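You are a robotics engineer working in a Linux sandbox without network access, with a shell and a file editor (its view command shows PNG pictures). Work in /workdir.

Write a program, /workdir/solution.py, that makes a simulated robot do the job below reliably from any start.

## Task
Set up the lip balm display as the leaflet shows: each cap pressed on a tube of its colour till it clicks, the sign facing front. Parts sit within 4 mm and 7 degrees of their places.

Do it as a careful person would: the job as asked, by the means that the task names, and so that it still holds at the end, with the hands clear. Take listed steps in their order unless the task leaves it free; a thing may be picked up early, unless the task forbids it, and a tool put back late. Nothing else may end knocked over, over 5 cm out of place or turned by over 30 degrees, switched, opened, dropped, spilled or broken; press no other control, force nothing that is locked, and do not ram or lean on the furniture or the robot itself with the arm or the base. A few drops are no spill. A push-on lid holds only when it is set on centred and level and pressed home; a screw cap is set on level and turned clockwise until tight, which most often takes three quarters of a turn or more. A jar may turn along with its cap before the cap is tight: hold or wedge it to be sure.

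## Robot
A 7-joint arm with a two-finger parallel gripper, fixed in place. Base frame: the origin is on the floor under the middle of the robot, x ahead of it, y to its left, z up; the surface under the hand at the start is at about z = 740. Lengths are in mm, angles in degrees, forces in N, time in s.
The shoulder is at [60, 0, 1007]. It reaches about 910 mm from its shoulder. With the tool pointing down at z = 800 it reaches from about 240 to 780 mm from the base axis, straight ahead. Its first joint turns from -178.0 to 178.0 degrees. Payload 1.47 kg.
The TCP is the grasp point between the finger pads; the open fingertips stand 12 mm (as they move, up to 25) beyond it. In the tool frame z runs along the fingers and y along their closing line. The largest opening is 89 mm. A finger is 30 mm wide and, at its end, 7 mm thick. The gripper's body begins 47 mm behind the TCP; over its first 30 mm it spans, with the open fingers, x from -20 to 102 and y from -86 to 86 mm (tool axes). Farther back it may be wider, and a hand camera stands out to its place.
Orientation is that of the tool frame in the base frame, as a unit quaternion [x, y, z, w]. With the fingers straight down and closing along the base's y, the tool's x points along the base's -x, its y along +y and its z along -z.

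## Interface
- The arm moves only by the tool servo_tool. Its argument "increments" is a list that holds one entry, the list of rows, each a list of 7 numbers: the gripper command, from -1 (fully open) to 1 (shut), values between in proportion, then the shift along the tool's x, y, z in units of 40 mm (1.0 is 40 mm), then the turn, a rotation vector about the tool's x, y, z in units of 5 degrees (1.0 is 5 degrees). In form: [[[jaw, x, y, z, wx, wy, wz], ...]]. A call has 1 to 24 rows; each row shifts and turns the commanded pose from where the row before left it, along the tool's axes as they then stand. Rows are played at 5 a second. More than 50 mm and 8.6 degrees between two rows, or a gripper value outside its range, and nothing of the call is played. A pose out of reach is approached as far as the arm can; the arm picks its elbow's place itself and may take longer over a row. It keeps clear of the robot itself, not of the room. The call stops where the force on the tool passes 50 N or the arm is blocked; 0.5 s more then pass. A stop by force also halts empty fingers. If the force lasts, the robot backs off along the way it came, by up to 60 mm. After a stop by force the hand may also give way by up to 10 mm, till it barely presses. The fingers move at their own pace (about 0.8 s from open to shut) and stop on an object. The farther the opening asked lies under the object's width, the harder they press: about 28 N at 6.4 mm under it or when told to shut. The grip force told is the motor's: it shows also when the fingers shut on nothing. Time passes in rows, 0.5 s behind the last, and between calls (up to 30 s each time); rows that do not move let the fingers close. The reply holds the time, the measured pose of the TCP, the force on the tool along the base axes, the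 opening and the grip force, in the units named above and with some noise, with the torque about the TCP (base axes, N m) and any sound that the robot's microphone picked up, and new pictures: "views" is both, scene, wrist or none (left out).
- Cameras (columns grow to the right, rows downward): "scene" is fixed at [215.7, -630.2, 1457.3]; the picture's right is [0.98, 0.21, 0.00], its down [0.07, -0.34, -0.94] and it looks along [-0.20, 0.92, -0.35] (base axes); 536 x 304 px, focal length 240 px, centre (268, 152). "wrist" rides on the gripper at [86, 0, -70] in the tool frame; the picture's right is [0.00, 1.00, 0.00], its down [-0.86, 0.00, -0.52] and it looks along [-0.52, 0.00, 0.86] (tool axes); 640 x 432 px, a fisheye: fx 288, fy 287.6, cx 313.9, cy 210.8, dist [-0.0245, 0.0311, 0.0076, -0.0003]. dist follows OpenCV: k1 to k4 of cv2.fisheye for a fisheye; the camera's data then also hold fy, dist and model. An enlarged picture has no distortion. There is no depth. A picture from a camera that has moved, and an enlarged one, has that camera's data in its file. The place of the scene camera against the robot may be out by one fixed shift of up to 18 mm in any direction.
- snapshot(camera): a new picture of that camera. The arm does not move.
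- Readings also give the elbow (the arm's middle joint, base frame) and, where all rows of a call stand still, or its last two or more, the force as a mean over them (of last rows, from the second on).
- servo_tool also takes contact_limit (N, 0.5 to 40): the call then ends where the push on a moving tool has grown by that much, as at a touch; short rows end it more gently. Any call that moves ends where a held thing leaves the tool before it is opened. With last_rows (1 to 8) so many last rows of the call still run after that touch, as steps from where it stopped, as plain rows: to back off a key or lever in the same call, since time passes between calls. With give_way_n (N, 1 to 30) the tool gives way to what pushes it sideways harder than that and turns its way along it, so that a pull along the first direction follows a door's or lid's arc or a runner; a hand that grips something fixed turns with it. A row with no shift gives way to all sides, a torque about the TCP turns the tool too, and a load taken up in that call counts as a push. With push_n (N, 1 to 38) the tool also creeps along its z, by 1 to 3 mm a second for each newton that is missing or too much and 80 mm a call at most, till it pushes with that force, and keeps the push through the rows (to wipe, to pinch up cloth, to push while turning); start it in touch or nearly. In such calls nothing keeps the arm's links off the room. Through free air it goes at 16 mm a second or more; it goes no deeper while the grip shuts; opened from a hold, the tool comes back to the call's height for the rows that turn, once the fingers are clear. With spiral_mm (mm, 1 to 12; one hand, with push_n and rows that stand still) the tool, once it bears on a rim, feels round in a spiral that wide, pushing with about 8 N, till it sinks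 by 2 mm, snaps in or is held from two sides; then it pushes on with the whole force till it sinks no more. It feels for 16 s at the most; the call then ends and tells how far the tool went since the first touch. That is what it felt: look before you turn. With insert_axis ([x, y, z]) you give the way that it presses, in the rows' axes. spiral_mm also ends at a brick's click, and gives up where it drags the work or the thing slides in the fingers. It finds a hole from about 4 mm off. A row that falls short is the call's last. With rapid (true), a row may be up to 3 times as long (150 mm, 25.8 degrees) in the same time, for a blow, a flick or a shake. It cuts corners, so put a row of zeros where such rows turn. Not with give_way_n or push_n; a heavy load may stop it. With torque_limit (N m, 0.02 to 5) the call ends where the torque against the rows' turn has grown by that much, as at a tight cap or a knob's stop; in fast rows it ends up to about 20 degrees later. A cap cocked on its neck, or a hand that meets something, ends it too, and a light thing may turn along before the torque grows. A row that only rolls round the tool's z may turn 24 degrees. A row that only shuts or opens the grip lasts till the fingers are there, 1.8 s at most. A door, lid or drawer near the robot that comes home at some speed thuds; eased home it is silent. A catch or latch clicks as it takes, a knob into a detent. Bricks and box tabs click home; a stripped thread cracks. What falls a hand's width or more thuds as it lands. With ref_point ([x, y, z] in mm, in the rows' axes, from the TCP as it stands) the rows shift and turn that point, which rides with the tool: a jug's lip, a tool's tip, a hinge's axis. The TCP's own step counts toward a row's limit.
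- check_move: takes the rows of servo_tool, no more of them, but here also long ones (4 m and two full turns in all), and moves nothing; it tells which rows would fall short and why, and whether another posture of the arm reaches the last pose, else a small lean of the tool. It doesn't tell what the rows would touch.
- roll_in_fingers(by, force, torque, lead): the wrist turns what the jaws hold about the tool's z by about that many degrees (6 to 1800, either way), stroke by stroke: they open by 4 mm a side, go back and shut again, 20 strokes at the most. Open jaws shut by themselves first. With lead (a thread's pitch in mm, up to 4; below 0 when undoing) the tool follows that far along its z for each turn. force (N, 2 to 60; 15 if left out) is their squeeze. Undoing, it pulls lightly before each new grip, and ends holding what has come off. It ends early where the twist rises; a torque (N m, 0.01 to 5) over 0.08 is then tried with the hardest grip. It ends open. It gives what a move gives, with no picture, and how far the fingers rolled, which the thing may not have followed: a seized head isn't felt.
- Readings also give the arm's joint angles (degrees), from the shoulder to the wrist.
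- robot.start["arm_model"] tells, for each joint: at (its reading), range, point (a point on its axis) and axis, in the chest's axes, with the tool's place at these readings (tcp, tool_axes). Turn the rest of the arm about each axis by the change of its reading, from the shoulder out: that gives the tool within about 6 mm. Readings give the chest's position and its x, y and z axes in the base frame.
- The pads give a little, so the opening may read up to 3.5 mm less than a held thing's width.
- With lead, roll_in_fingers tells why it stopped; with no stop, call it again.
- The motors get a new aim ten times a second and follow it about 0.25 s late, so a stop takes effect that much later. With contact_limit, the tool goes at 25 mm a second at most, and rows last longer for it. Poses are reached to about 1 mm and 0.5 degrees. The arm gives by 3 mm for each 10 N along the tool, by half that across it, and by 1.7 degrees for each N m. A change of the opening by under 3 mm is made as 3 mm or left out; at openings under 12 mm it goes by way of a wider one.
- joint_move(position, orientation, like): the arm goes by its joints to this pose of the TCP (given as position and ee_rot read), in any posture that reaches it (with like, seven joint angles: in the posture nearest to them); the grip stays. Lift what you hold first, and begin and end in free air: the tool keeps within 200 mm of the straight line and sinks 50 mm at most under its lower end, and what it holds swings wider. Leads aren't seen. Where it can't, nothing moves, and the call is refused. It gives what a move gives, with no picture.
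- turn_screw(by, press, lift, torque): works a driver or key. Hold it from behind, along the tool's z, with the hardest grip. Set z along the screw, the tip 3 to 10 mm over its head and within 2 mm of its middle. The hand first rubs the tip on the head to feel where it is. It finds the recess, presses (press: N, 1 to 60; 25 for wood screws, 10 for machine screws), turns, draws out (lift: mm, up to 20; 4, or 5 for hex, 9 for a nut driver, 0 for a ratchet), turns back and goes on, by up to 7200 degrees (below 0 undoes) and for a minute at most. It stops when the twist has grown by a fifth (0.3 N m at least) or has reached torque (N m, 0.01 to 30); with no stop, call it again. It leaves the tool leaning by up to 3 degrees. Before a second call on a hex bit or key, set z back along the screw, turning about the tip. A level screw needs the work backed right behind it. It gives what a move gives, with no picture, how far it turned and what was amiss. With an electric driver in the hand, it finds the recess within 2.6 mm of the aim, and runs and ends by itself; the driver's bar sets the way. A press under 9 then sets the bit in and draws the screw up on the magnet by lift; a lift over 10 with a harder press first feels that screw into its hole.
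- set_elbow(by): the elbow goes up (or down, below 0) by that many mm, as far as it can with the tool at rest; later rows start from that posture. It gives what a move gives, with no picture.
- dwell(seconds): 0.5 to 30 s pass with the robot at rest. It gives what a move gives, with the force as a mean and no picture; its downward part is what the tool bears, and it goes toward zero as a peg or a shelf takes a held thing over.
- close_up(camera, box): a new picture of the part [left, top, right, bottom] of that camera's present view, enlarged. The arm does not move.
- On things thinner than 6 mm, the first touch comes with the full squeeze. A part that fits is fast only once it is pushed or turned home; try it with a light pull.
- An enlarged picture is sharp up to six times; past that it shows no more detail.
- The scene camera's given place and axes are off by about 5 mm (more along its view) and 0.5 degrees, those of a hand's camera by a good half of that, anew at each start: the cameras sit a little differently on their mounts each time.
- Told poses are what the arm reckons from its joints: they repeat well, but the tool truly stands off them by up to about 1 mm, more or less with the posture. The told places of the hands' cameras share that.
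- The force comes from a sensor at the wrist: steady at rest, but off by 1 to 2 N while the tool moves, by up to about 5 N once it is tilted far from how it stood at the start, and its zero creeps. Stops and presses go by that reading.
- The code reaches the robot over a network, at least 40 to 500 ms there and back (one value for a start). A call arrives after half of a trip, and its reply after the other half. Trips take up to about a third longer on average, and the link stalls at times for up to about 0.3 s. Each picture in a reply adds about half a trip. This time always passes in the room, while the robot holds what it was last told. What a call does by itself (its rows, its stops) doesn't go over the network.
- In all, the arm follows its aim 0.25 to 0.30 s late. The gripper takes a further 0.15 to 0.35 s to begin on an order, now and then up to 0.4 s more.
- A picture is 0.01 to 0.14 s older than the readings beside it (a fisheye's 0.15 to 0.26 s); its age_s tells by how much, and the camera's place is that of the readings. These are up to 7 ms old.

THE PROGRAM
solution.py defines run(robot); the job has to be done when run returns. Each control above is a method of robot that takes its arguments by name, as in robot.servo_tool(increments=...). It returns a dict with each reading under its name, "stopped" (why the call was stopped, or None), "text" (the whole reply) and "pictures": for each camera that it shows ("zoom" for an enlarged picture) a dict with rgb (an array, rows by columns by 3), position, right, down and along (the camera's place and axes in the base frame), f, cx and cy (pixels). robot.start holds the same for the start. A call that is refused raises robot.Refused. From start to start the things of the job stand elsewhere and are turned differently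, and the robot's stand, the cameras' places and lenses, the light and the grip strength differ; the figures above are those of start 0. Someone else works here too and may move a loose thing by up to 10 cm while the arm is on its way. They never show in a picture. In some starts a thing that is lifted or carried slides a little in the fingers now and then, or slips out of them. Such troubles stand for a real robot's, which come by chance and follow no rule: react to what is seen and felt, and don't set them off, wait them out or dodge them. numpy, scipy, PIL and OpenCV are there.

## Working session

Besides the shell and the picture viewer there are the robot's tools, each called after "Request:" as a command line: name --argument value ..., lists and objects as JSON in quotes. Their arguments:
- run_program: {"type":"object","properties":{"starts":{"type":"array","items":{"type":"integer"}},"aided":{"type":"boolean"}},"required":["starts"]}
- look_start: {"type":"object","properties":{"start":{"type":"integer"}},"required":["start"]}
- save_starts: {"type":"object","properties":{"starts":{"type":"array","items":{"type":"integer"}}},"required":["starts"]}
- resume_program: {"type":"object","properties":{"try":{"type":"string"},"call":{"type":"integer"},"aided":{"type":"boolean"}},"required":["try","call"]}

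Start 0 reads:
time_s: 0.0
position: [393.2, 361.4, 1053.9]
ee_rot: [0.0, 1.0, 0.0, 0.0]
wrist_force: [0.0, 0.0, 0.0]
moment: [0.0, 0.0, 0.0]
gripper_width: 88.9
grip_force: 0.0
joint angles: [47.0, 2.3, 0.3, 99.9, 0.0, 77.7, -132.7]
elbow: [103.9, 47.0, 1297.9]
chest position: [0.1, 0.0, 1006.9]
chest axes: [[1.0, 0.0, 0.0], [0.0, 1.0, 0.0], [0.0, 0.0, 1.0]]
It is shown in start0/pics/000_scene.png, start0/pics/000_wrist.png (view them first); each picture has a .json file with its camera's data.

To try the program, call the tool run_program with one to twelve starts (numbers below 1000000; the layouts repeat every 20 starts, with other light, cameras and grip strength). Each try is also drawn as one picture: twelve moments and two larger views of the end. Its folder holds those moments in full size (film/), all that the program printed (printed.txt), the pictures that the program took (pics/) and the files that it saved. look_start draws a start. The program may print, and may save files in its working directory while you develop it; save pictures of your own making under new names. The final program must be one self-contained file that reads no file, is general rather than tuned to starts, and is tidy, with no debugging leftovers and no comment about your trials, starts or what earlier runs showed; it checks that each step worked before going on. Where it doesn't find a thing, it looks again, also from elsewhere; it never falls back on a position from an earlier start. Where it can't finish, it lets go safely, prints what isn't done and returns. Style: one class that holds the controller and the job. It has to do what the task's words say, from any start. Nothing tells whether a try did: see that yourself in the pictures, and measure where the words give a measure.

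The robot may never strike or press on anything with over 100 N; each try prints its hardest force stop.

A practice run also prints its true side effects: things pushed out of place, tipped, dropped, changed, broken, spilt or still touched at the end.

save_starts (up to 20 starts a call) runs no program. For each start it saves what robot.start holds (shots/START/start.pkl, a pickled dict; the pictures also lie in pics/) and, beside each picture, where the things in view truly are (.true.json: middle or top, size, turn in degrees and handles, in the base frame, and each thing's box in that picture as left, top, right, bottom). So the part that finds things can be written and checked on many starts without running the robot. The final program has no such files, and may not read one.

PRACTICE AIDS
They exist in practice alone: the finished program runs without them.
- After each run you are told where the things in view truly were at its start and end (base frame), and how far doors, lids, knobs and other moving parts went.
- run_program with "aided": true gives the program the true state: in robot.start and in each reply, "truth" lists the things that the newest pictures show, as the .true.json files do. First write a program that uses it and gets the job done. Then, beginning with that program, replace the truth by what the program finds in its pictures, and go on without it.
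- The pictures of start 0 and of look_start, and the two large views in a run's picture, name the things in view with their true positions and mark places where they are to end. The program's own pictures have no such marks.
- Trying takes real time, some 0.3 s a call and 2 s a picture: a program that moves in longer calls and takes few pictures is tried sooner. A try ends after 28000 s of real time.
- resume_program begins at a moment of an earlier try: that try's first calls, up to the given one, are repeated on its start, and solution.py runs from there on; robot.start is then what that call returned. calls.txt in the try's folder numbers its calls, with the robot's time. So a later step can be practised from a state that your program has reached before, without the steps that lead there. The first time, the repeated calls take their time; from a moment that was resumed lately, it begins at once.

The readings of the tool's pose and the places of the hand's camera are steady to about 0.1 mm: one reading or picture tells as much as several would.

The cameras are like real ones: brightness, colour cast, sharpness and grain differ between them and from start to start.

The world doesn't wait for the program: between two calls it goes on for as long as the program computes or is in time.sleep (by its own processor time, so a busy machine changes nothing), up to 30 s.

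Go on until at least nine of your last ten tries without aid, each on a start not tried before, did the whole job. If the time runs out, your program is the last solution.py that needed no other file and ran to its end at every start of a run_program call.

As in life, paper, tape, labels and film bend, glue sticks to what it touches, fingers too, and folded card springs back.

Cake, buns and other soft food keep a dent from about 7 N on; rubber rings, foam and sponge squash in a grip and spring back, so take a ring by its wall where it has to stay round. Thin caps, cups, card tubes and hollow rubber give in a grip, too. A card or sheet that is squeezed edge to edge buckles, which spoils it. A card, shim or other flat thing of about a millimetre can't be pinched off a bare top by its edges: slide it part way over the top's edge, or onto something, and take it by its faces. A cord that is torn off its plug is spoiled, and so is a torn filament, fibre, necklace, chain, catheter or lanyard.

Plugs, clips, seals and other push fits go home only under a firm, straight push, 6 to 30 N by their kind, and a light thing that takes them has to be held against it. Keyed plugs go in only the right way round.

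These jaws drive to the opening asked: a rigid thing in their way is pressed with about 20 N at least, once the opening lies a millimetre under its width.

```bash
cd /workdir; ls -laR . | head -50; cat start0/pics/*.json; nproc; free -g; python3 -c "import cv2, scipy, numpy; print(cv2.__version__, scipy.__version__, numpy.__version__)"
```

```text
.:
total 16
drwxr-xr-x  4 agent agent 4096 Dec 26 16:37 .
drwxr-xr-x 22 root  root  4096 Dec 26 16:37 ..
drwxr-xr-x  2 agent agent 4096 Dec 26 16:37 pics
drwxr-xr-x  3 agent agent 4096 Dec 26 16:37 start0

./pics:
total 8
drwxr-xr-x 2 agent agent 4096 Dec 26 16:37 .
drwxr-xr-x 4 agent agent 4096 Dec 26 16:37 ..

./start0:
total 12
drwxr-xr-x 3 agent agent 4096 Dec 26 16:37 .
drwxr-xr-x 4 agent agent 4096 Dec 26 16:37 ..
drwxr-xr-x 2 agent agent 4096 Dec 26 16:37 pics

./start0/pics:
total 648
drwxr-xr-x 2 agent agent   4096 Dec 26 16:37 .
drwxr-xr-x 3 agent agent   4096 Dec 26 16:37 ..
-rw-r--r-- 1 agent agent    195 Jan  1  1970 000_scene.json
-rw-r--r-- 1 agent agent 233346 Jan  1  1970 000_scene.png
-rw-r--r-- 1 agent agent    271 Jan  1  1970 000_wrist.json
-rw-r--r-- 1 agent agent 410482 Jan  1  1970 000_wrist.png
{"position": [215.7, -630.2, 1457.3], "right": [0.9772, 0.2122, 0.0], "down": [0.0733, -0.3377, -0.9384], "along": [-0.1992, 0.917, -0.3456], "f": 239.9, "cx": 268.0, "cy": 152.0, "age_s": 0.053}{"position": [307.8, 361.7, 1124.1], "right": [0.0013, 1.0, 0.0005], "down": [0.8556, -0.0014, 0.5176], "along": [0.5176, -0.0003, -0.8556], "f": 288.0, "cx": 313.9, "cy": 210.8, "fy": 287.6, "dist": [-0.0245, 0.0311, 0.0076, -0.0003], "model": "fisheye", "age_s": 0.205}2
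               total        used        free      shared  buff/cache   available
Mem:               3           0           3           0           0           3
Swap:              0           0           0
4.12.0 1.16.1 2.3.5
```

View /workdir/start0/pics/000_scene.png

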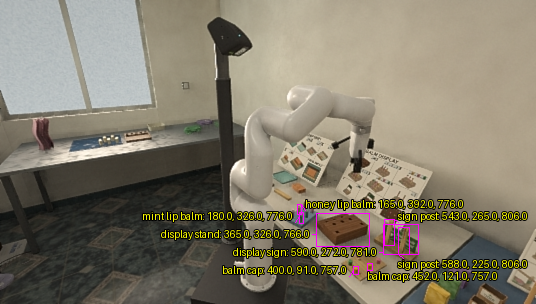

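View /workdir/start0/pics/000_wrist.png

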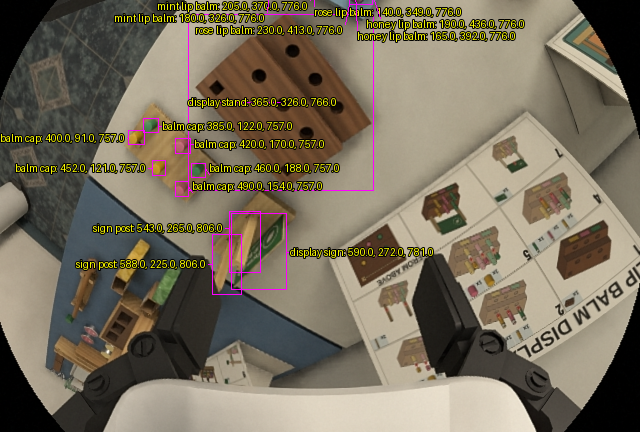

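Request:
save_starts --starts '[0,1,2,3,4,5,6,7,8,9,10,11,12,13,14,15,16,17,18,19]'

```text
shots/0: start.pkl, pics/000_scene.true.json, pics/000_wrist.true.json
shots/1: start.pkl, pics/000_scene.true.json, pics/000_wrist.true.json
shots/2: start.pkl, pics/000_scene.true.json, pics/000_wrist.true.json
shots/3: start.pkl, pics/000_scene.true.json, pics/000_wrist.true.json
shots/4: start.pkl, pics/000_scene.true.json, pics/000_wrist.true.json
shots/5: start.pkl, pics/000_scene.true.json, pics/000_wrist.true.json
shots/6: start.pkl, pics/000_scene.true.json, pics/000_wrist.true.json
shots/7: start.pkl, pics/000_scene.true.json, pics/000_wrist.true.json
shots/8: start.pkl, pics/000_scene.true.json, pics/000_wrist.true.json
shots/9: start.pkl, pics/000_scene.true.json, pics/000_wrist.true.json
shots/10: start.pkl, pics/000_scene.true.json, pics/000_wrist.true.json
shots/11: start.pkl, pics/000_scene.true.json, pics/000_wrist.true.json
shots/12: start.pkl, pics/000_scene.true.json, pics/000_wrist.true.json
shots/13: start.pkl, pics/000_scene.true.json, pics/000_wrist.true.json
shots/14: start.pkl, pics/000_scene.true.json, pics/000_wrist.true.json
shots/15: start.pkl, pics/000_scene.true.json, pics/000_wrist.true.json
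shots/16: start.pkl, pics/000_scene.true.json, pics/000_wrist.true.json
shots/17: start.pkl, pics/000_scene.true.json, pics/000_wrist.true.json
shots/18: start.pkl, pics/000_scene.true.json, pics/000_wrist.true.json
shots/19: start.pkl, pics/000_scene.true.json, pics/000_wrist.true.json
```

Request:
look_start --start 1

```text
time_s: 0.0
position: [172.5, -360.3, 1039.4]
ee_rot: [0.0, 1.0, -0.001, 0.0]
wrist_force: [0.0, 0.0, 0.0]
moment: [0.0, 0.0, 0.0]
gripper_width: 88.7
grip_force: 0.1
joint angles: [-72.7, -19.8, 0.1, 124.9, 0.0, 74.8, 107.3]
elbow: [45.1, 47.0, 1301.0]
chest position: [0.1, -0.0, 1007.1]
chest axes: [[1.0, 0.0004, 0.0], [-0.0004, 1.0, 0.0], [0.0, 0.0, 1.0]]
pictures: runs/002_start1/pics/000_scene.png, runs/002_start1/pics/000_wrist.png
```

```bash
cd /workdir; ls shots/0 shots/0/pics; cat shots/0/pics/000_wrist.true.json; echo; cat shots/0/pics/000_scene.true.json; python3 -c "
import pickle
d=pickle.load(open('shots/0/start.pkl','rb'))
for k,v in d.items():
    if k!='pictures': print(k,v)
    else:
        for c,p in v.items(): print(c,{a:(b if a!='rgb' else b.shape) for a,b in p.items()})
"
```

```text
shots/0:
pics
start.pkl

shots/0/pics:
000_scene.json
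000_scene.png
000_scene.true.json
000_wrist.json
000_wrist.png
000_wrist.true.json
{"time_s": 0.0, "things": [{"name": "display stand", "centre": [365.0, 326.0, 766.0], "size": [176.0, 140.0, 52.0], "yaw": -143.0, "tilt": 0, "foot_top_z": [740.0, 792.0], "box": [188, 14, 373, 190]}, {"name": "mint lip balm", "centre": [205.0, 370.0, 776.0], "size": [15.0, 15.0, 62.0], "yaw": -90.0, "tilt": 0, "foot_top_z": [745.0, 807.0], "box": [314, -40, 329, -17]}, {"name": "rose lip balm", "centre": [140.0, 349.0, 776.0], "size": [15.0, 15.0, 62.0], "yaw": -65.0, "tilt": 0, "foot_top_z": [745.0, 807.0], "box": [294, -94, 310, -64]}, {"name": "honey lip balm", "centre": [190.0, 436.0, 776.0], "size": [15.0, 15.0, 62.0], "yaw": -40.0, "tilt": 0, "foot_top_z": [745.0, 807.0], "box": [366, -51, 395, -24]}, {"name": "mint lip balm", "centre": [180.0, 326.0, 776.0], "size": [15.0, 15.0, 62.0], "yaw": -15.0, "tilt": 0, "foot_top_z": [745.0, 807.0], "box": [271, -61, 293, -34]}, {"name": "rose lip balm", "centre": [230.0, 413.0, 776.0], "size": [15.0, 15.0, 62.0], "yaw": 10.0, "tilt": 0, "foot_top_z": [745.0, 807.0], "box": [349, -18, 372, 4]}, {"name": "honey lip balm", "centre": [165.0, 392.0, 776.0], "size": [15.0, 15.0, 62.0], "yaw": 35.0, "tilt": 0, "foot_top_z": [745.0, 807.0], "box": [332, -74, 353, -46]}, {"name": "sign post", "centre": [543.0, 265.0, 806.0], "size": [14.0, 14.0, 125.0], "yaw": -42.0, "tilt": 0, "foot_top_z": [744.0, 869.0], "box": [229, 211, 260, 272]}, {"name": "sign post", "centre": [588.0, 225.0, 806.0], "size": [14.0, 14.0, 125.0], "yaw": -132.0, "tilt": 0, "foot_top_z": [744.0, 869.0], "box": [212, 234, 241, 294]}, {"name": "display sign", "centre": [590.0, 272.0, 781.0], "size": [132.0, 3.0, 70.0], "yaw": -42.0, "tilt": 4, "foot_top_z": [746.0, 816.0], "box":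 [231, 213, 286, 289]}, {"name": "balm cap", "centre": [385.0, 122.0, 757.0], "size": [17.0, 17.0, 18.0], "yaw": 131.0, "tilt": 0, "foot_top_z": [748.0, 766.0], "box": [143, 118, 158, 132]}, {"name": "balm cap", "centre": [490.0, 154.0, 757.0], "size": [17.0, 17.0, 18.0], "yaw": 131.0, "tilt": 0, "foot_top_z": [748.0, 766.0], "box": [175, 181, 188, 196]}, {"name": "balm cap", "centre": [452.0, 121.0, 757.0], "size": [17.0, 17.0, 18.0], "yaw": 131.0, "tilt": 0, "foot_top_z": [748.0, 766.0], "box": [152, 160, 165, 175]}, {"name": "balm cap", "centre": [460.0, 188.0, 757.0], "size": [17.0, 17.0, 18.0], "yaw": 131.0, "tilt": 0, "foot_top_z": [748.0, 766.0], "box": [191, 163, 205, 177]}, {"name": "balm cap", "centre": [420.0, 170.0, 757.0], "size": [17.0, 17.0, 18.0], "yaw": -45.0, "tilt": 0, "foot_top_z": [748.0, 766.0], "box": [175, 138, 190, 153]}, {"name": "balm cap", "centre": [400.0, 91.0, 757.0], "size": [17.0, 17.0, 18.0], "yaw": 29.0, "tilt": 0, "foot_top_z": [748.0, 766.0], "box": [128, 130, 144, 144]}]}
{"time_s": 0.0, "things": [{"name": "display stand", "centre": [365.0, 326.0, 766.0], "size": [176.0, 140.0, 52.0], "yaw": -143.0, "tilt": 0, "foot_top_z": [740.0, 792.0], "box": [316, 213, 369, 246]}, {"name": "mint lip balm", "centre": [205.0, 370.0, 776.0], "size": [15.0, 15.0, 62.0], "yaw": -90.0, "tilt": 0, "foot_top_z": [745.0, 807.0]}, {"name": "rose lip balm", "centre": [140.0, 349.0, 776.0], "size": [15.0, 15.0, 62.0], "yaw": -65.0, "tilt": 0, "foot_top_z": [745.0, 807.0]}, {"name": "honey lip balm", "centre": [190.0, 436.0, 776.0], "size": [15.0, 15.0, 62.0], "yaw": -40.0, "tilt": 0, "foot_top_z": [745.0, 807.0]}, {"name": "mint lip balm", "centre": [180.0, 326.0, 776.0], "size": [15.0, 15.0, 62.0], "yaw": -15.0, "tilt": 0, "foot_top_z": [745.0, 807.0], "box":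 [299, 212, 303, 223]}, {"name": "rose lip balm", "centre": [230.0, 413.0, 776.0], "size": [15.0, 15.0, 62.0], "yaw": 10.0, "tilt": 0, "foot_top_z": [745.0, 807.0]}, {"name": "honey lip balm", "centre": [165.0, 392.0, 776.0], "size": [15.0, 15.0, 62.0], "yaw": 35.0, "tilt": 0, "foot_top_z": [745.0, 807.0], "box": [297, 204, 301, 214]}, {"name": "sign post", "centre": [543.0, 265.0, 806.0], "size": [14.0, 14.0, 125.0], "yaw": -42.0, "tilt": 0, "foot_top_z": [744.0, 869.0], "box": [384, 219, 394, 245]}, {"name": "sign post", "centre": [588.0, 225.0, 806.0], "size": [14.0, 14.0, 125.0], "yaw": -132.0, "tilt": 0, "foot_top_z": [744.0, 869.0], "box": [398, 227, 409, 254]}, {"name": "display sign", "centre": [590.0, 272.0, 781.0], "size": [132.0, 3.0, 70.0], "yaw": -42.0, "tilt": 4, "foot_top_z": [746.0, 816.0], "box": [383, 224, 418, 254]}, {"name": "balm cap", "centre": [385.0, 122.0, 757.0], "size": [17.0, 17.0, 18.0], "yaw": 131.0, "tilt": 0, "foot_top_z": [748.0, 766.0]}, {"name": "balm cap", "centre": [490.0, 154.0, 757.0], "size": [17.0, 17.0, 18.0], "yaw": 131.0, "tilt": 0, "foot_top_z": [748.0, 766.0]}, {"name": "balm cap", "centre": [452.0, 121.0, 757.0], "size": [17.0, 17.0, 18.0], "yaw": 131.0, "tilt": 0, "foot_top_z": [748.0, 766.0], "box": [367, 263, 372, 270]}, {"name": "balm cap", "centre": [460.0, 188.0, 757.0], "size": [17.0, 17.0, 18.0], "yaw": 131.0, "tilt": 0, "foot_top_z": [748.0, 766.0]}, {"name": "balm cap", "centre": [420.0, 170.0, 757.0], "size": [17.0, 17.0, 18.0], "yaw": -45.0, "tilt": 0, "foot_top_z": [748.0, 766.0]}, {"name": "balm cap", "centre": [400.0, 91.0, 757.0], "size": [17.0, 17.0, 18.0], "yaw": 29.0, "tilt": 0, "foot_top_z": [748.0, 766.0], "box": [353, 266, 358, 274]}]}stopped None
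text time_s: 0.0
position: [393.2, 361.4, 1053.9]
ee_rot: [0.0, 1.0, 0.0, 0.0]
wrist_force: [0.0, 0.0, 0.0]
moment: [0.0, 0.0, 0.0]
gripper_width: 88.9
grip_force: 0.0
joint angles: [47.0, 2.3, 0.3, 99.9, 0.0, 77.7, -132.7]
elbow: [103.9, 47.0, 1297.9]
chest position: [0.1, 0.0, 1006.9]
chest axes: [[1.0, 0.0, 0.0], [0.0, 1.0, 0.0], [0.0, 0.0, 1.0]]
time_s 0.0
position [393.2, 361.4, 1053.9]
ee_rot [0.0, 1.0, 0.0, 0.0]
wrist_force [0.0, 0.0, 0.0]
moment [0.0, 0.0, 0.0]
gripper_width 88.9
grip_force 0.0
joint angles [47.0, 2.3, 0.3, 99.9, 0.0, 77.7, -132.7]
elbow [103.9, 47.0, 1297.9]
chest position [0.1, 0.0, 1006.9]
chest axes [[1.0, 0.0, 0.0], [0.0, 1.0, 0.0], [0.0, 0.0, 1.0]]
scene {'position': array([ 215.7, -630.2, 1457.3]), 'right': array([0.9772, 0.2122, 0.    ]), 'down': array([ 0.0733, -0.3377, -0.9384]), 'along': array([-0.1992,  0.917 , -0.3456]), 'f': 239.9, 'cx': 268.0, 'cy': 152.0, 'age_s': 0.053, 'rgb': (304, 536, 3)}
wrist {'position': array([ 307.8,  361.7, 1124.1]), 'right': array([1.3e-03, 1.0e+00, 5.0e-04]), 'down': array([ 0.8556, -0.0014,  0.5176]), 'along': array([ 5.176e-01, -3.000e-04, -8.556e-01]), 'f': 288.0, 'cx': 313.9, 'cy': 210.8, 'fy': 287.6, 'dist': array([-0.0245,  0.0311,  0.0076, -0.0003]), 'model': 'fisheye', 'age_s': 0.205, 'rgb': (432, 640, 3)}
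arm_model {'at': [46.97, 2.34, 0.34, 99.93, 0.02, 77.72, -132.66], 'range': [[-175.0, 175.0], [-116.0, 118.0], [-175.0, 175.0], [-3.0, 181.0], [-175.0, 175.0], [-95.0, 178.0], [-175.0, 175.0]], 'point': [[60.0, 0.0, 0.0], [60.0, 0.0, 0.0], [68.2, 8.7, 292.8], [103.7, 47.3, 290.6], [341.8, 305.4, 293.6], [341.8, 305.4, 293.6], [393.3, 361.3, 196.6]], 'axis': [[0.0, 0.0, 1.0], [-0.731, 0.6824, 0.0], [0.0279, 0.0298, 0.9992], [-0.735, 0.6781, 0.0002], [0.6625, 0.7183, -0.2125], [-0.735, 0.6781, 0.0005], [-0.0003, 0.0005, -1.0]], 'slides': [False, False, False, False, False, False, False], 'tcp': [393.3, 361.4, 46.8], 'tool_axes': [[-1.0, 0.0006, 0.0003], [0.0006, 1.0, 0.0005], [-0.0003, 0.0005, -1.0]]}
```

View /workdir/runs/002_start1/pics/000_scene.png

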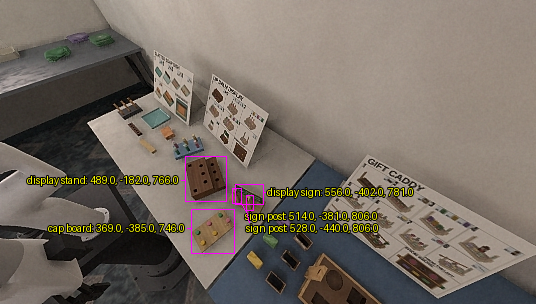

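View /workdir/runs/002_start1/pics/000_wrist.png

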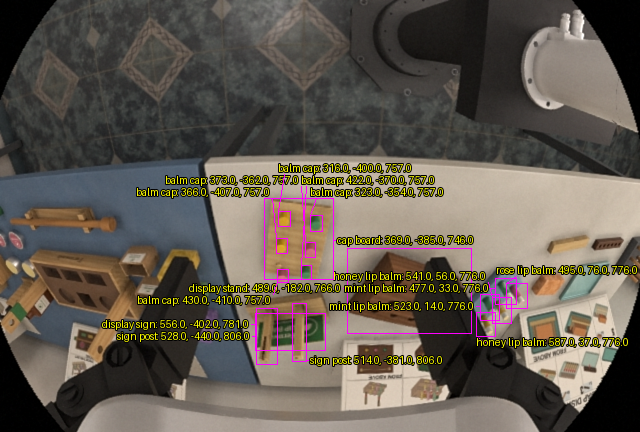

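```bash
cd /workdir; mkdir -p dev; cat > dev/mont.py <<'E'
import pickle, numpy as np, cv2
for cam in ['scene','wrist']:
  for g in range(0,20,6):
    ims=[]
    for s in range(g,min(g+6,20)):
        d=pickle.load(open(f'shots/{s}/start.pkl','rb'))
        im=d['pictures'][cam]['rgb'][...,::-1].copy()
        cv2.putText(im,str(s),(5,20),0,0.7,(0,0,255),2)
        ims.append(im)
    while len(ims)<6: ims.append(ims[0]*0)
    cv2.imwrite(f'dev/m_{cam}_{g}.png',np.vstack([np.hstack(ims[:3]),np.hstack(ims[3:])]))
import json
for s in range(20):
    d=pickle.load(open(f'shots/{s}/start.pkl','rb'))
    T={}
    for cam in ['scene','wrist']:
        for t in json.load(open(f'shots/{s}/pics/000_{cam}.true.json'))['things']:
            T[(t['name'],tuple(t['centre']))]=t
    print('==',s,d['position'],d['ee_rot'],d['joint angles'],d['chest position'],d['pictures']['scene']['position'])
    seen=set()
    for k,t in T.items():
        if k[0] in seen: continue
        seen.add(k[0])
        print('   ',t['name'],t['centre'],t['size'],t['yaw'],t['foot_top_z'], sum(1 for q in T if q[0]==k[0]))
E
python3 dev/mont.py
```

```text
== 0 [393.2, 361.4, 1053.9] [0.0, 1.0, 0.0, 0.0] [47.0, 2.3, 0.3, 99.9, 0.0, 77.7, -132.7] [0.1, 0.0, 1006.9] [ 215.7 -630.2 1457.3]
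    display stand [365.0, 326.0, 766.0] [176.0, 140.0, 52.0] -143.0 [740.0, 792.0] 1
    mint lip balm [205.0, 370.0, 776.0] [15.0, 15.0, 62.0] -90.0 [745.0, 807.0] 2
    rose lip balm [140.0, 349.0, 776.0] [15.0, 15.0, 62.0] -65.0 [745.0, 807.0] 2
    honey lip balm [190.0, 436.0, 776.0] [15.0, 15.0, 62.0] -40.0 [745.0, 807.0] 2
    sign post [543.0, 265.0, 806.0] [14.0, 14.0, 125.0] -42.0 [744.0, 869.0] 2
    display sign [590.0, 272.0, 781.0] [132.0, 3.0, 70.0] -42.0 [746.0, 816.0] 1
    balm cap [385.0, 122.0, 757.0] [17.0, 17.0, 18.0] 131.0 [748.0, 766.0] 6
== 1 [172.5, -360.3, 1039.4] [0.0, 1.0, -0.001, 0.0] [-72.7, -19.8, 0.1, 124.9, 0.0, 74.8, 107.3] [0.1, -0.0, 1007.1] [ 409.4 -641.8 1447.3]
    display stand [489.0, -182.0, 766.0] [176.0, 140.0, 52.0] 66.0 [740.0, 792.0] 1
    mint lip balm [523.0, 14.0, 776.0] [15.0, 15.0, 62.0] -173.0 [745.0, 807.0] 2
    rose lip balm [495.0, 76.0, 776.0] [15.0, 15.0, 62.0] -148.0 [745.0, 807.0] 1
    honey lip balm [587.0, 37.0, 776.0] [15.0, 15.0, 62.0] -123.0 [745.0, 807.0] 2
    sign post [514.0, -381.0, 806.0] [14.0, 14.0, 125.0] -76.0 [744.0, 869.0] 2
    display sign [556.0, -402.0, 781.0] [132.0, 3.0, 70.0] -76.0 [746.0, 816.0] 1
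    balm cap [323.0, -354.0, 757.0] [17.0, 17.0, 18.0] 81.0 [748.0, 766.0] 6
    cap board [369.0, -385.0, 746.0] [90.0, 144.0, 13.0] -99.0 [740.0, 753.0] 1
== 2 [364.8, 180.1, 1014.0] [-0.001, 1.0, -0.001, 0.0] [59.4, -26.6, -24.1, 132.2, -11.1, 72.7, -139.2] [0.0, 0.0, 1007.0] [ 394.3  639.9 1446.6]
    display stand [520.0, 234.0, 766.0] [176.0, 140.0, 52.0] -46.0 [740.0, 792.0] 1
    mint lip balm [348.0, 297.0, 776.0] [15.0, 15.0, 62.0] -131.0 [745.0, 807.0] 2
    rose lip balm [286.0, 324.0, 776.0] [15.0, 15.0, 62.0] -106.0 [745.0, 807.0] 2
    honey lip balm [381.0, 357.0, 776.0] [15.0, 15.0, 62.0] -81.0 [745.0, 807.0] 2
    sign post [701.0, 168.0, 806.0] [14.0, 14.0, 125.0] -60.0 [744.0, 869.0] 2
    display sign [748.0, 160.0, 781.0] [132.0, 3.0, 70.0] -60.0 [746.0, 816.0] 1
    balm cap [511.0, 76.0, 748.0] [17.0, 17.0, 18.0] 102.0 [737.0, 759.0] 5
    pouring block [341.0, 319.0, 750.0] [90.0, 144.0, 20.0] -71.0 [740.0, 760.0] 1
== 3 [53.6, 359.9, 1055.9] [-0.001, 1.0, -0.001, 0.001] [90.9, -23.1, 0.1, 124.9, 0.0, 78.3, -89.1] [0.1, 0.0, 1007.0] [ 398.   640.5 1445.5]
    display stand [481.0, 425.0, 766.0] [176.0, 140.0, 52.0] -28.0 [740.0, 792.0] 1
    mint lip balm [279.0, 496.0, 776.0] [15.0, 15.0, 62.0] -83.0 [745.0, 807.0] 2
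    rose lip balm [217.0, 468.0, 776.0] [15.0, 15.0, 62.0] -58.0 [745.0, 807.0] 2
    honey lip balm [257.0, 560.0, 776.0] [15.0, 15.0, 62.0] -33.0 [745.0, 807.0] 2
    sign post [664.0, 341.0, 806.0] [14.0, 14.0, 125.0] -59.0 [744.0, 869.0] 2
    display sign [711.0, 334.0, 781.0] [132.0, 3.0, 70.0] -59.0 [746.0, 816.0] 1
    balm cap [462.0, 203.0, 757.0] [17.0, 17.0, 18.0] 133.0 [748.0, 766.0] 6
== 4 [473.6, 0.3, 1042.2] [0.0, 1.0, -0.001, 0.0] [84.2, -40.9, -62.5, 115.6, -35.6, 87.0, -149.1] [-0.0, -0.0, 1007.1] [ 217.8  634.  1290.5]
    display stand [459.0, 263.0, 766.0] [176.0, 140.0, 52.0] 52.0 [740.0, 792.0] 1
    mint lip balm [354.0, 425.0, 776.0] [15.0, 15.0, 62.0] -99.0 [745.0, 807.0] 2
    rose lip balm [286.0, 415.0, 776.0] [15.0, 15.0, 62.0] -74.0 [745.0, 807.0] 2
    honey lip balm [349.0, 493.0, 776.0] [15.0, 15.0, 62.0] -49.0 [745.0, 807.0] 2
    sign post [669.0, 212.0, 806.0] [14.0, 14.0, 125.0] -56.0 [744.0, 869.0] 2
    display sign [716.0, 208.0, 781.0] [132.0, 3.0, 70.0] -56.0 [746.0, 816.0] 1
    balm cap [492.0, 58.0, 757.0] [17.0, 17.0, 18.0] 148.0 [748.0, 766.0] 6
== 5 [333.9, 134.9, 1033.2] [0.001, 1.0, 0.0, 0.0] [61.1, -39.1, -25.9, 136.2, -16.3, 80.3, -136.7] [-0.1, 0.1, 1006.9] [ 224.3  637.3 1447.9]
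    display stand [474.0, 286.0, 766.0] [176.0, 140.0, 52.0] 64.0 [740.0, 792.0] 1
    mint lip balm [380.0, 439.0, 776.0] [15.0, 15.0, 62.0] -120.0 [745.0, 807.0] 2
    rose lip balm [314.0, 454.0, 776.0] [15.0, 15.0, 62.0] -95.0 [745.0, 807.0] 2
    honey lip balm [400.0, 504.0, 776.0] [15.0, 15.0, 62.0] -70.0 [745.0, 807.0] 2
    sign post [679.0, 248.0, 806.0] [14.0, 14.0, 125.0] -44.0 [744.0, 869.0] 2
    display sign [726.0, 253.0, 781.0] [132.0, 3.0, 70.0] -44.0 [746.0, 816.0] 1
    balm cap [509.0, 75.0, 757.0] [17.0, 17.0, 18.0] 122.0 [748.0, 766.0] 6
== 6 [387.3, 60.0, 1057.2] [0.001, 1.0, 0.0, -0.001] [77.3, -47.5, -44.9, 126.6, -31.3, 91.0, -137.0] [0.1, 0.1, 1007.0] [ 223.9 -638.6 1446.9]
    display stand [354.0, -92.0, 766.0] [176.0, 140.0, 52.0] -177.0 [740.0, 792.0] 1
    mint lip balm [366.0, 87.0, 776.0] [15.0, 15.0, 62.0] -142.0 [745.0, 807.0] 2
    rose lip balm [310.0, 126.0, 776.0] [15.0, 15.0, 62.0] -117.0 [745.0, 807.0] 2
    honey lip balm [410.0, 140.0, 776.0] [15.0, 15.0, 62.0] -92.0 [745.0, 807.0] 2
    sign post [485.0, -270.0, 806.0] [14.0, 14.0, 125.0] -87.0 [744.0, 869.0] 2
    display sign [523.0, -298.0, 781.0] [132.0, 3.0, 70.0] -87.0 [746.0, 816.0] 1
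    balm cap [289.0, -220.0, 757.0] [17.0, 17.0, 18.0] 74.0 [748.0, 766.0] 6
== 7 [438.3, -16.2, 1018.8] [0.001, 1.0, 0.0, 0.001] [78.1, -49.6, -57.7, 124.7, -40.2, 87.9, -145.9] [-0.0, -0.0, 1006.9] [  42.9  485.8 1450.2]
    display stand [437.0, -236.0, 766.0] [176.0, 140.0, 52.0] 8.0 [740.0, 792.0] 1
    mint lip balm [311.0, -90.0, 776.0] [15.0, 15.0, 62.0] -161.0 [745.0, 807.0] 2
    rose lip balm [270.0, -35.0, 776.0] [15.0, 15.0, 62.0] -136.0 [745.0, 807.0] 2
    honey lip balm [369.0, -54.0, 776.0] [15.0, 15.0, 62.0] -111.0 [745.0, 807.0] 2
    sign post [475.0, -411.0, 806.0] [14.0, 14.0, 125.0] -87.0 [744.0, 869.0] 2
    display sign [513.0, -439.0, 781.0] [132.0, 3.0, 70.0] -87.0 [746.0, 816.0] 1
    balm cap [262.0, -346.0, 757.0] [17.0, 17.0, 18.0] 106.0 [748.0, 766.0] 6
== 8 [418.4, -36.6, 1101.6] [0.0, 1.0, 0.0, 0.0] [-90.0, -51.3, 49.9, 113.7, 37.6, 102.0, 135.7] [-0.1, 0.0, 1007.2] [ 404.5  636.6 1448.4]
    display stand [420.0, 242.0, 766.0] [176.0, 140.0, 52.0] -108.0 [740.0, 792.0] 1
    mint lip balm [307.0, 390.0, 776.0] [15.0, 15.0, 62.0] -79.0 [745.0, 807.0] 2
    rose lip balm [247.0, 358.0, 776.0] [15.0, 15.0, 62.0] -54.0 [745.0, 807.0] 2
    honey lip balm [279.0, 452.0, 776.0] [15.0, 15.0, 62.0] -29.0 [745.0, 807.0] 2
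    sign post [620.0, 205.0, 806.0] [14.0, 14.0, 125.0] -46.0 [744.0, 869.0] 2
    display sign [667.0, 209.0, 781.0] [132.0, 3.0, 70.0] -46.0 [746.0, 816.0] 1
    balm cap [477.0, 82.0, 757.0] [17.0, 17.0, 18.0] 138.0 [748.0, 766.0] 6
== 9 [448.7, -112.4, 1038.7] [0.0, 1.0, 0.001, 0.0] [-43.0, -15.9, 23.6, 120.0, 6.6, 74.7, 158.0] [-0.1, -0.0, 1007.0] [ 398.5  634.2 1290.2]
    display stand [498.0, 237.0, 766.0] [176.0, 140.0, 52.0] 60.0 [740.0, 792.0] 1
    mint lip balm [334.0, 361.0, 776.0] [15.0, 15.0, 62.0] -113.0 [745.0, 807.0] 2
    rose lip balm [266.0, 368.0, 776.0] [15.0, 15.0, 62.0] -88.0 [745.0, 807.0] 2
    honey lip balm [347.0, 428.0, 776.0] [15.0, 15.0, 62.0] -63.0 [745.0, 807.0] 2
    sign post [685.0, 136.0, 806.0] [14.0, 14.0, 125.0] -47.0 [744.0, 869.0] 2
    display sign [732.0, 139.0, 781.0] [132.0, 3.0, 70.0] -47.0 [746.0, 816.0] 1
    balm cap [509.0, 17.0, 757.0] [17.0, 17.0, 18.0] 129.0 [748.0, 766.0] 6
== 10 [424.2, 183.6, 1096.7] [0.0, 1.0, 0.001, 0.0] [78.3, -19.5, -42.4, 109.5, -13.0, 85.2, -141.4] [0.0, 0.0, 1007.2] [ 394.4  637.  1448.5]
    display stand [358.0, 246.0, 766.0] [176.0, 140.0, 52.0] 81.0 [740.0, 792.0] 1
    mint lip balm [297.0, 467.0, 776.0] [15.0, 15.0, 62.0] -91.0 [745.0, 807.0] 2
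    rose lip balm [232.0, 447.0, 776.0] [15.0, 15.0, 62.0] -66.0 [745.0, 807.0] 2
    honey lip balm [283.0, 534.0, 776.0] [15.0, 15.0, 62.0] -41.0 [745.0, 807.0] 2
    sign post [640.0, 245.0, 806.0] [14.0, 14.0, 125.0] -44.0 [744.0, 869.0] 2
    display sign [687.0, 251.0, 781.0] [132.0, 3.0, 70.0] -44.0 [746.0, 816.0] 1
    balm cap [498.0, 124.0, 757.0] [17.0, 17.0, 18.0] -165.0 [748.0, 766.0] 6
== 11 [391.4, -10.3, 1102.8] [0.001, 1.0, 0.0, 0.0] [80.7, -55.9, -45.4, 117.4, -37.5, 104.9, -140.0] [0.1, -0.0, 1006.8] [  63.5 -643.2 1449.4]
    display stand [483.0, -173.0, 766.0] [176.0, 140.0, 52.0] 104.0 [740.0, 792.0] 1
    mint lip balm [368.0, -19.0, 776.0] [15.0, 15.0, 62.0] -146.0 [745.0, 807.0] 2
    rose lip balm [315.0, 23.0, 776.0] [15.0, 15.0, 62.0] -121.0 [745.0, 807.0] 2
    honey lip balm [415.0, 30.0, 776.0] [15.0, 15.0, 62.0] -96.0 [745.0, 807.0] 2
    sign post [558.0, -376.0, 806.0] [14.0, 14.0, 125.0] -91.0 [744.0, 869.0] 2
    display sign [594.0, -407.0, 781.0] [132.0, 3.0, 70.0] -91.0 [746.0, 816.0] 1
    balm cap [285.0, -388.0, 757.0] [17.0, 17.0, 18.0] 29.0 [748.0, 766.0] 6
== 12 [277.8, 452.4, 1015.2] [0.0, 1.0, 0.0, 0.0] [64.0, 4.7, 0.3, 103.4, 0.0, 71.9, -115.7] [-0.2, -0.2, 1007.1] [  65.8 -635.5 1302.2]
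    display stand [400.0, 279.0, 766.0] [176.0, 140.0, 52.0] -173.0 [740.0, 792.0] 1
    mint lip balm [304.0, 463.0, 776.0] [15.0, 15.0, 62.0] -116.0 [745.0, 807.0] 2
    rose lip balm [237.0, 474.0, 776.0] [15.0, 15.0, 62.0] -91.0 [745.0, 807.0] 2
    honey lip balm [320.0, 529.0, 776.0] [15.0, 15.0, 62.0] -66.0 [745.0, 807.0] 2
    sign post [593.0, 340.0, 806.0] [14.0, 14.0, 125.0] -50.0 [744.0, 869.0] 2
    display sign [640.0, 340.0, 781.0] [132.0, 3.0, 70.0] -50.0 [746.0, 816.0] 1
    balm cap [476.0, 118.0, 757.0] [17.0, 17.0, 18.0] 127.0 [748.0, 766.0] 6
== 13 [257.5, -272.5, 1099.3] [0.0, 1.0, 0.0, 0.0] [-52.8, -27.0, -0.9, 120.9, -0.4, 86.1, 126.4] [-0.1, -0.2, 1007.0] [ 398.9 -490.9 1445.2]
    display stand [491.0, -98.0, 766.0] [176.0, 140.0, 52.0] 167.0 [740.0, 792.0] 1
    mint lip balm [538.0, 86.0, 776.0] [15.0, 15.0, 62.0] -127.0 [745.0, 807.0] 2
    rose lip balm [474.0, 108.0, 776.0] [15.0, 15.0, 62.0] -102.0 [745.0, 807.0] 2
    honey lip balm [565.0, 148.0, 776.0] [15.0, 15.0, 62.0] -77.0 [745.0, 807.0] 2
    sign post [514.0, -269.0, 806.0] [14.0, 14.0, 125.0] -81.0 [744.0, 869.0] 2
    display sign [555.0, -293.0, 781.0] [132.0, 3.0, 70.0] -81.0 [746.0, 816.0] 1
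    balm cap [312.0, -264.0, 757.0] [17.0, 17.0, 18.0] 88.0 [748.0, 766.0] 6
== 14 [393.9, 31.9, 1104.9] [0.001, 1.0, -0.001, -0.001] [67.6, -40.9, -40.4, 118.4, -25.2, 94.7, -147.2] [0.0, -0.0, 1007.1] [  46.4  489.7 1446.2]
    display stand [460.0, 266.0, 766.0] [176.0, 140.0, 52.0] -178.0 [740.0, 792.0] 1
    mint lip balm [271.0, 321.0, 776.0] [15.0, 15.0, 62.0] -123.0 [745.0, 807.0] 2
    rose lip balm [205.0, 340.0, 776.0] [15.0, 15.0, 62.0] -98.0 [745.0, 807.0] 2
    honey lip balm [294.0, 385.0, 776.0] [15.0, 15.0, 62.0] -73.0 [745.0, 807.0] 2
    sign post [643.0, 176.0, 806.0] [14.0, 14.0, 125.0] -55.0 [744.0, 869.0] 2
    display sign [690.0, 172.0, 781.0] [132.0, 3.0, 70.0] -55.0 [746.0, 816.0] 1
    balm cap [491.0, 7.0, 757.0] [17.0, 17.0, 18.0] 152.0 [748.0, 766.0] 6
== 15 [469.5, 238.8, 1013.7] [0.0, 1.0, 0.0, 0.0] [29.6, -0.7, 0.7, 110.0, 0.0, 70.7, -149.8] [0.0, -0.2, 1006.9] [  69.4 -640.8 1302.5]
    display stand [372.0, 245.0, 766.0] [176.0, 140.0, 52.0] 129.0 [740.0, 792.0] 1
    mint lip balm [281.0, 426.0, 776.0] [15.0, 15.0, 62.0] -136.0 [745.0, 807.0] 2
    rose lip balm [221.0, 458.0, 776.0] [15.0, 15.0, 62.0] -111.0 [745.0, 807.0] 2
    honey lip balm [318.0, 482.0, 776.0] [15.0, 15.0, 62.0] -86.0 [745.0, 807.0] 2
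    sign post [544.0, 315.0, 806.0] [14.0, 14.0, 125.0] -46.0 [744.0, 869.0] 2
    display sign [592.0, 319.0, 781.0] [132.0, 3.0, 70.0] -46.0 [746.0, 816.0] 1
    balm cap [510.0, 103.0, 757.0] [17.0, 17.0, 18.0] 20.0 [748.0, 766.0] 6
== 16 [339.7, 400.8, 1027.0] [-0.001, 1.0, -0.001, 0.0] [54.1, 2.0, 1.0, 104.6, -0.1, 73.4, -124.9] [0.0, 0.1, 1006.9] [ 405.5 -482.8 1292.9]
    display stand [465.0, 179.0, 766.0] [176.0, 140.0, 52.0] -43.0 [740.0, 792.0] 1
    mint lip balm [401.0, 429.0, 776.0] [15.0, 15.0, 62.0] -128.0 [745.0, 807.0] 2
    rose lip balm [337.0, 453.0, 776.0] [15.0, 15.0, 62.0] -103.0 [745.0, 807.0] 2
    honey lip balm [429.0, 491.0, 776.0] [15.0, 15.0, 62.0] -78.0 [745.0, 807.0] 2
    sign post [711.0, 211.0, 806.0] [14.0, 14.0, 125.0] -51.0 [744.0, 869.0] 2
    display sign [758.0, 211.0, 781.0] [132.0, 3.0, 70.0] -51.0 [746.0, 816.0] 1
    balm cap [574.0, 13.0, 757.0] [17.0, 17.0, 18.0] 29.0 [748.0, 766.0] 6
== 17 [441.6, -300.4, 1031.5] [-0.001, 1.0, 0.0, 0.001] [-35.3, 1.3, -3.0, 104.8, 0.1, 73.8, 141.6] [0.0, 0.1, 1006.9] [  61.8 -636.7 1452.6]
    display stand [438.0, -84.0, 766.0] [176.0, 140.0, 52.0] 108.0 [740.0, 792.0] 1
    mint lip balm [543.0, 101.0, 776.0] [15.0, 15.0, 62.0] -159.0 [745.0, 807.0] 2
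    rose lip balm [501.0, 155.0, 776.0] [15.0, 15.0, 62.0] -134.0 [745.0, 807.0] 2
    honey lip balm [599.0, 139.0, 776.0] [15.0, 15.0, 62.0] -109.0 [745.0, 807.0] 2
    sign post [542.0, -280.0, 806.0] [14.0, 14.0, 125.0] -98.0 [744.0, 869.0] 2
    display sign [574.0, -315.0, 781.0] [132.0, 3.0, 70.0] -98.0 [746.0, 816.0] 1
    balm cap [313.0, -246.0, 757.0] [17.0, 17.0, 18.0] 59.0 [748.0, 766.0] 6
== 18 [433.3, -39.7, 1047.0] [0.001, 1.0, -0.001, 0.0] [74.7, -49.0, -55.2, 121.0, -38.4, 91.9, -150.0] [-0.1, 0.1, 1007.1] [ 230.   640.7 1448. ]
    display stand [477.0, 216.0, 766.0] [176.0, 140.0, 52.0] 75.0 [740.0, 792.0] 1
    mint lip balm [452.0, 450.0, 776.0] [15.0, 15.0, 62.0] -111.0 [745.0, 807.0] 2
    rose lip balm [384.0, 454.0, 776.0] [15.0, 15.0, 62.0] -86.0 [745.0, 807.0] 2
    honey lip balm [462.0, 517.0, 776.0] [15.0, 15.0, 62.0] -61.0 [745.0, 807.0] 2
    sign post [714.0, 221.0, 806.0] [14.0, 14.0, 125.0] -44.0 [744.0, 869.0] 2
    display sign [761.0, 226.0, 781.0] [132.0, 3.0, 70.0] -44.0 [746.0, 816.0] 1
    balm cap [589.0, 79.0, 757.0] [17.0, 17.0, 18.0] 127.0 [748.0, 766.0] 6
== 19 [422.2, 308.4, 1064.2] [0.0, 1.0, 0.0, 0.0] [40.2, -0.7, 0.2, 101.8, 0.0, 79.0, -139.6] [-0.1, -0.0, 1007.0] [ 214.6 -481.5 1295. ]
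    display stand [273.0, 434.0, 766.0] [176.0, 140.0, 52.0] -87.0 [740.0, 792.0] 1
    mint lip balm [132.0, 520.0, 776.0] [15.0, 15.0, 62.0] -76.0 [745.0, 807.0] 2
    honey lip balm [101.0, 581.0, 776.0] [15.0, 15.0, 62.0] -26.0 [745.0, 807.0] 2
    rose lip balm [146.0, 568.0, 776.0] [15.0, 15.0, 62.0] 24.0 [745.0, 807.0] 1
    sign post [421.0, 564.0, 806.0] [14.0, 14.0, 125.0] 7.0 [744.0, 869.0] 2
    display sign [447.0, 604.0, 781.0] [132.0, 3.0, 70.0] 7.0 [746.0, 816.0] 1
    balm cap [418.0, 323.0, 757.0] [17.0, 17.0, 18.0] -102.0 [748.0, 766.0] 6
    cap board [450.0, 388.0, 746.0] [90.0, 144.0, 13.0] 6.0 [740.0, 753.0] 1
```

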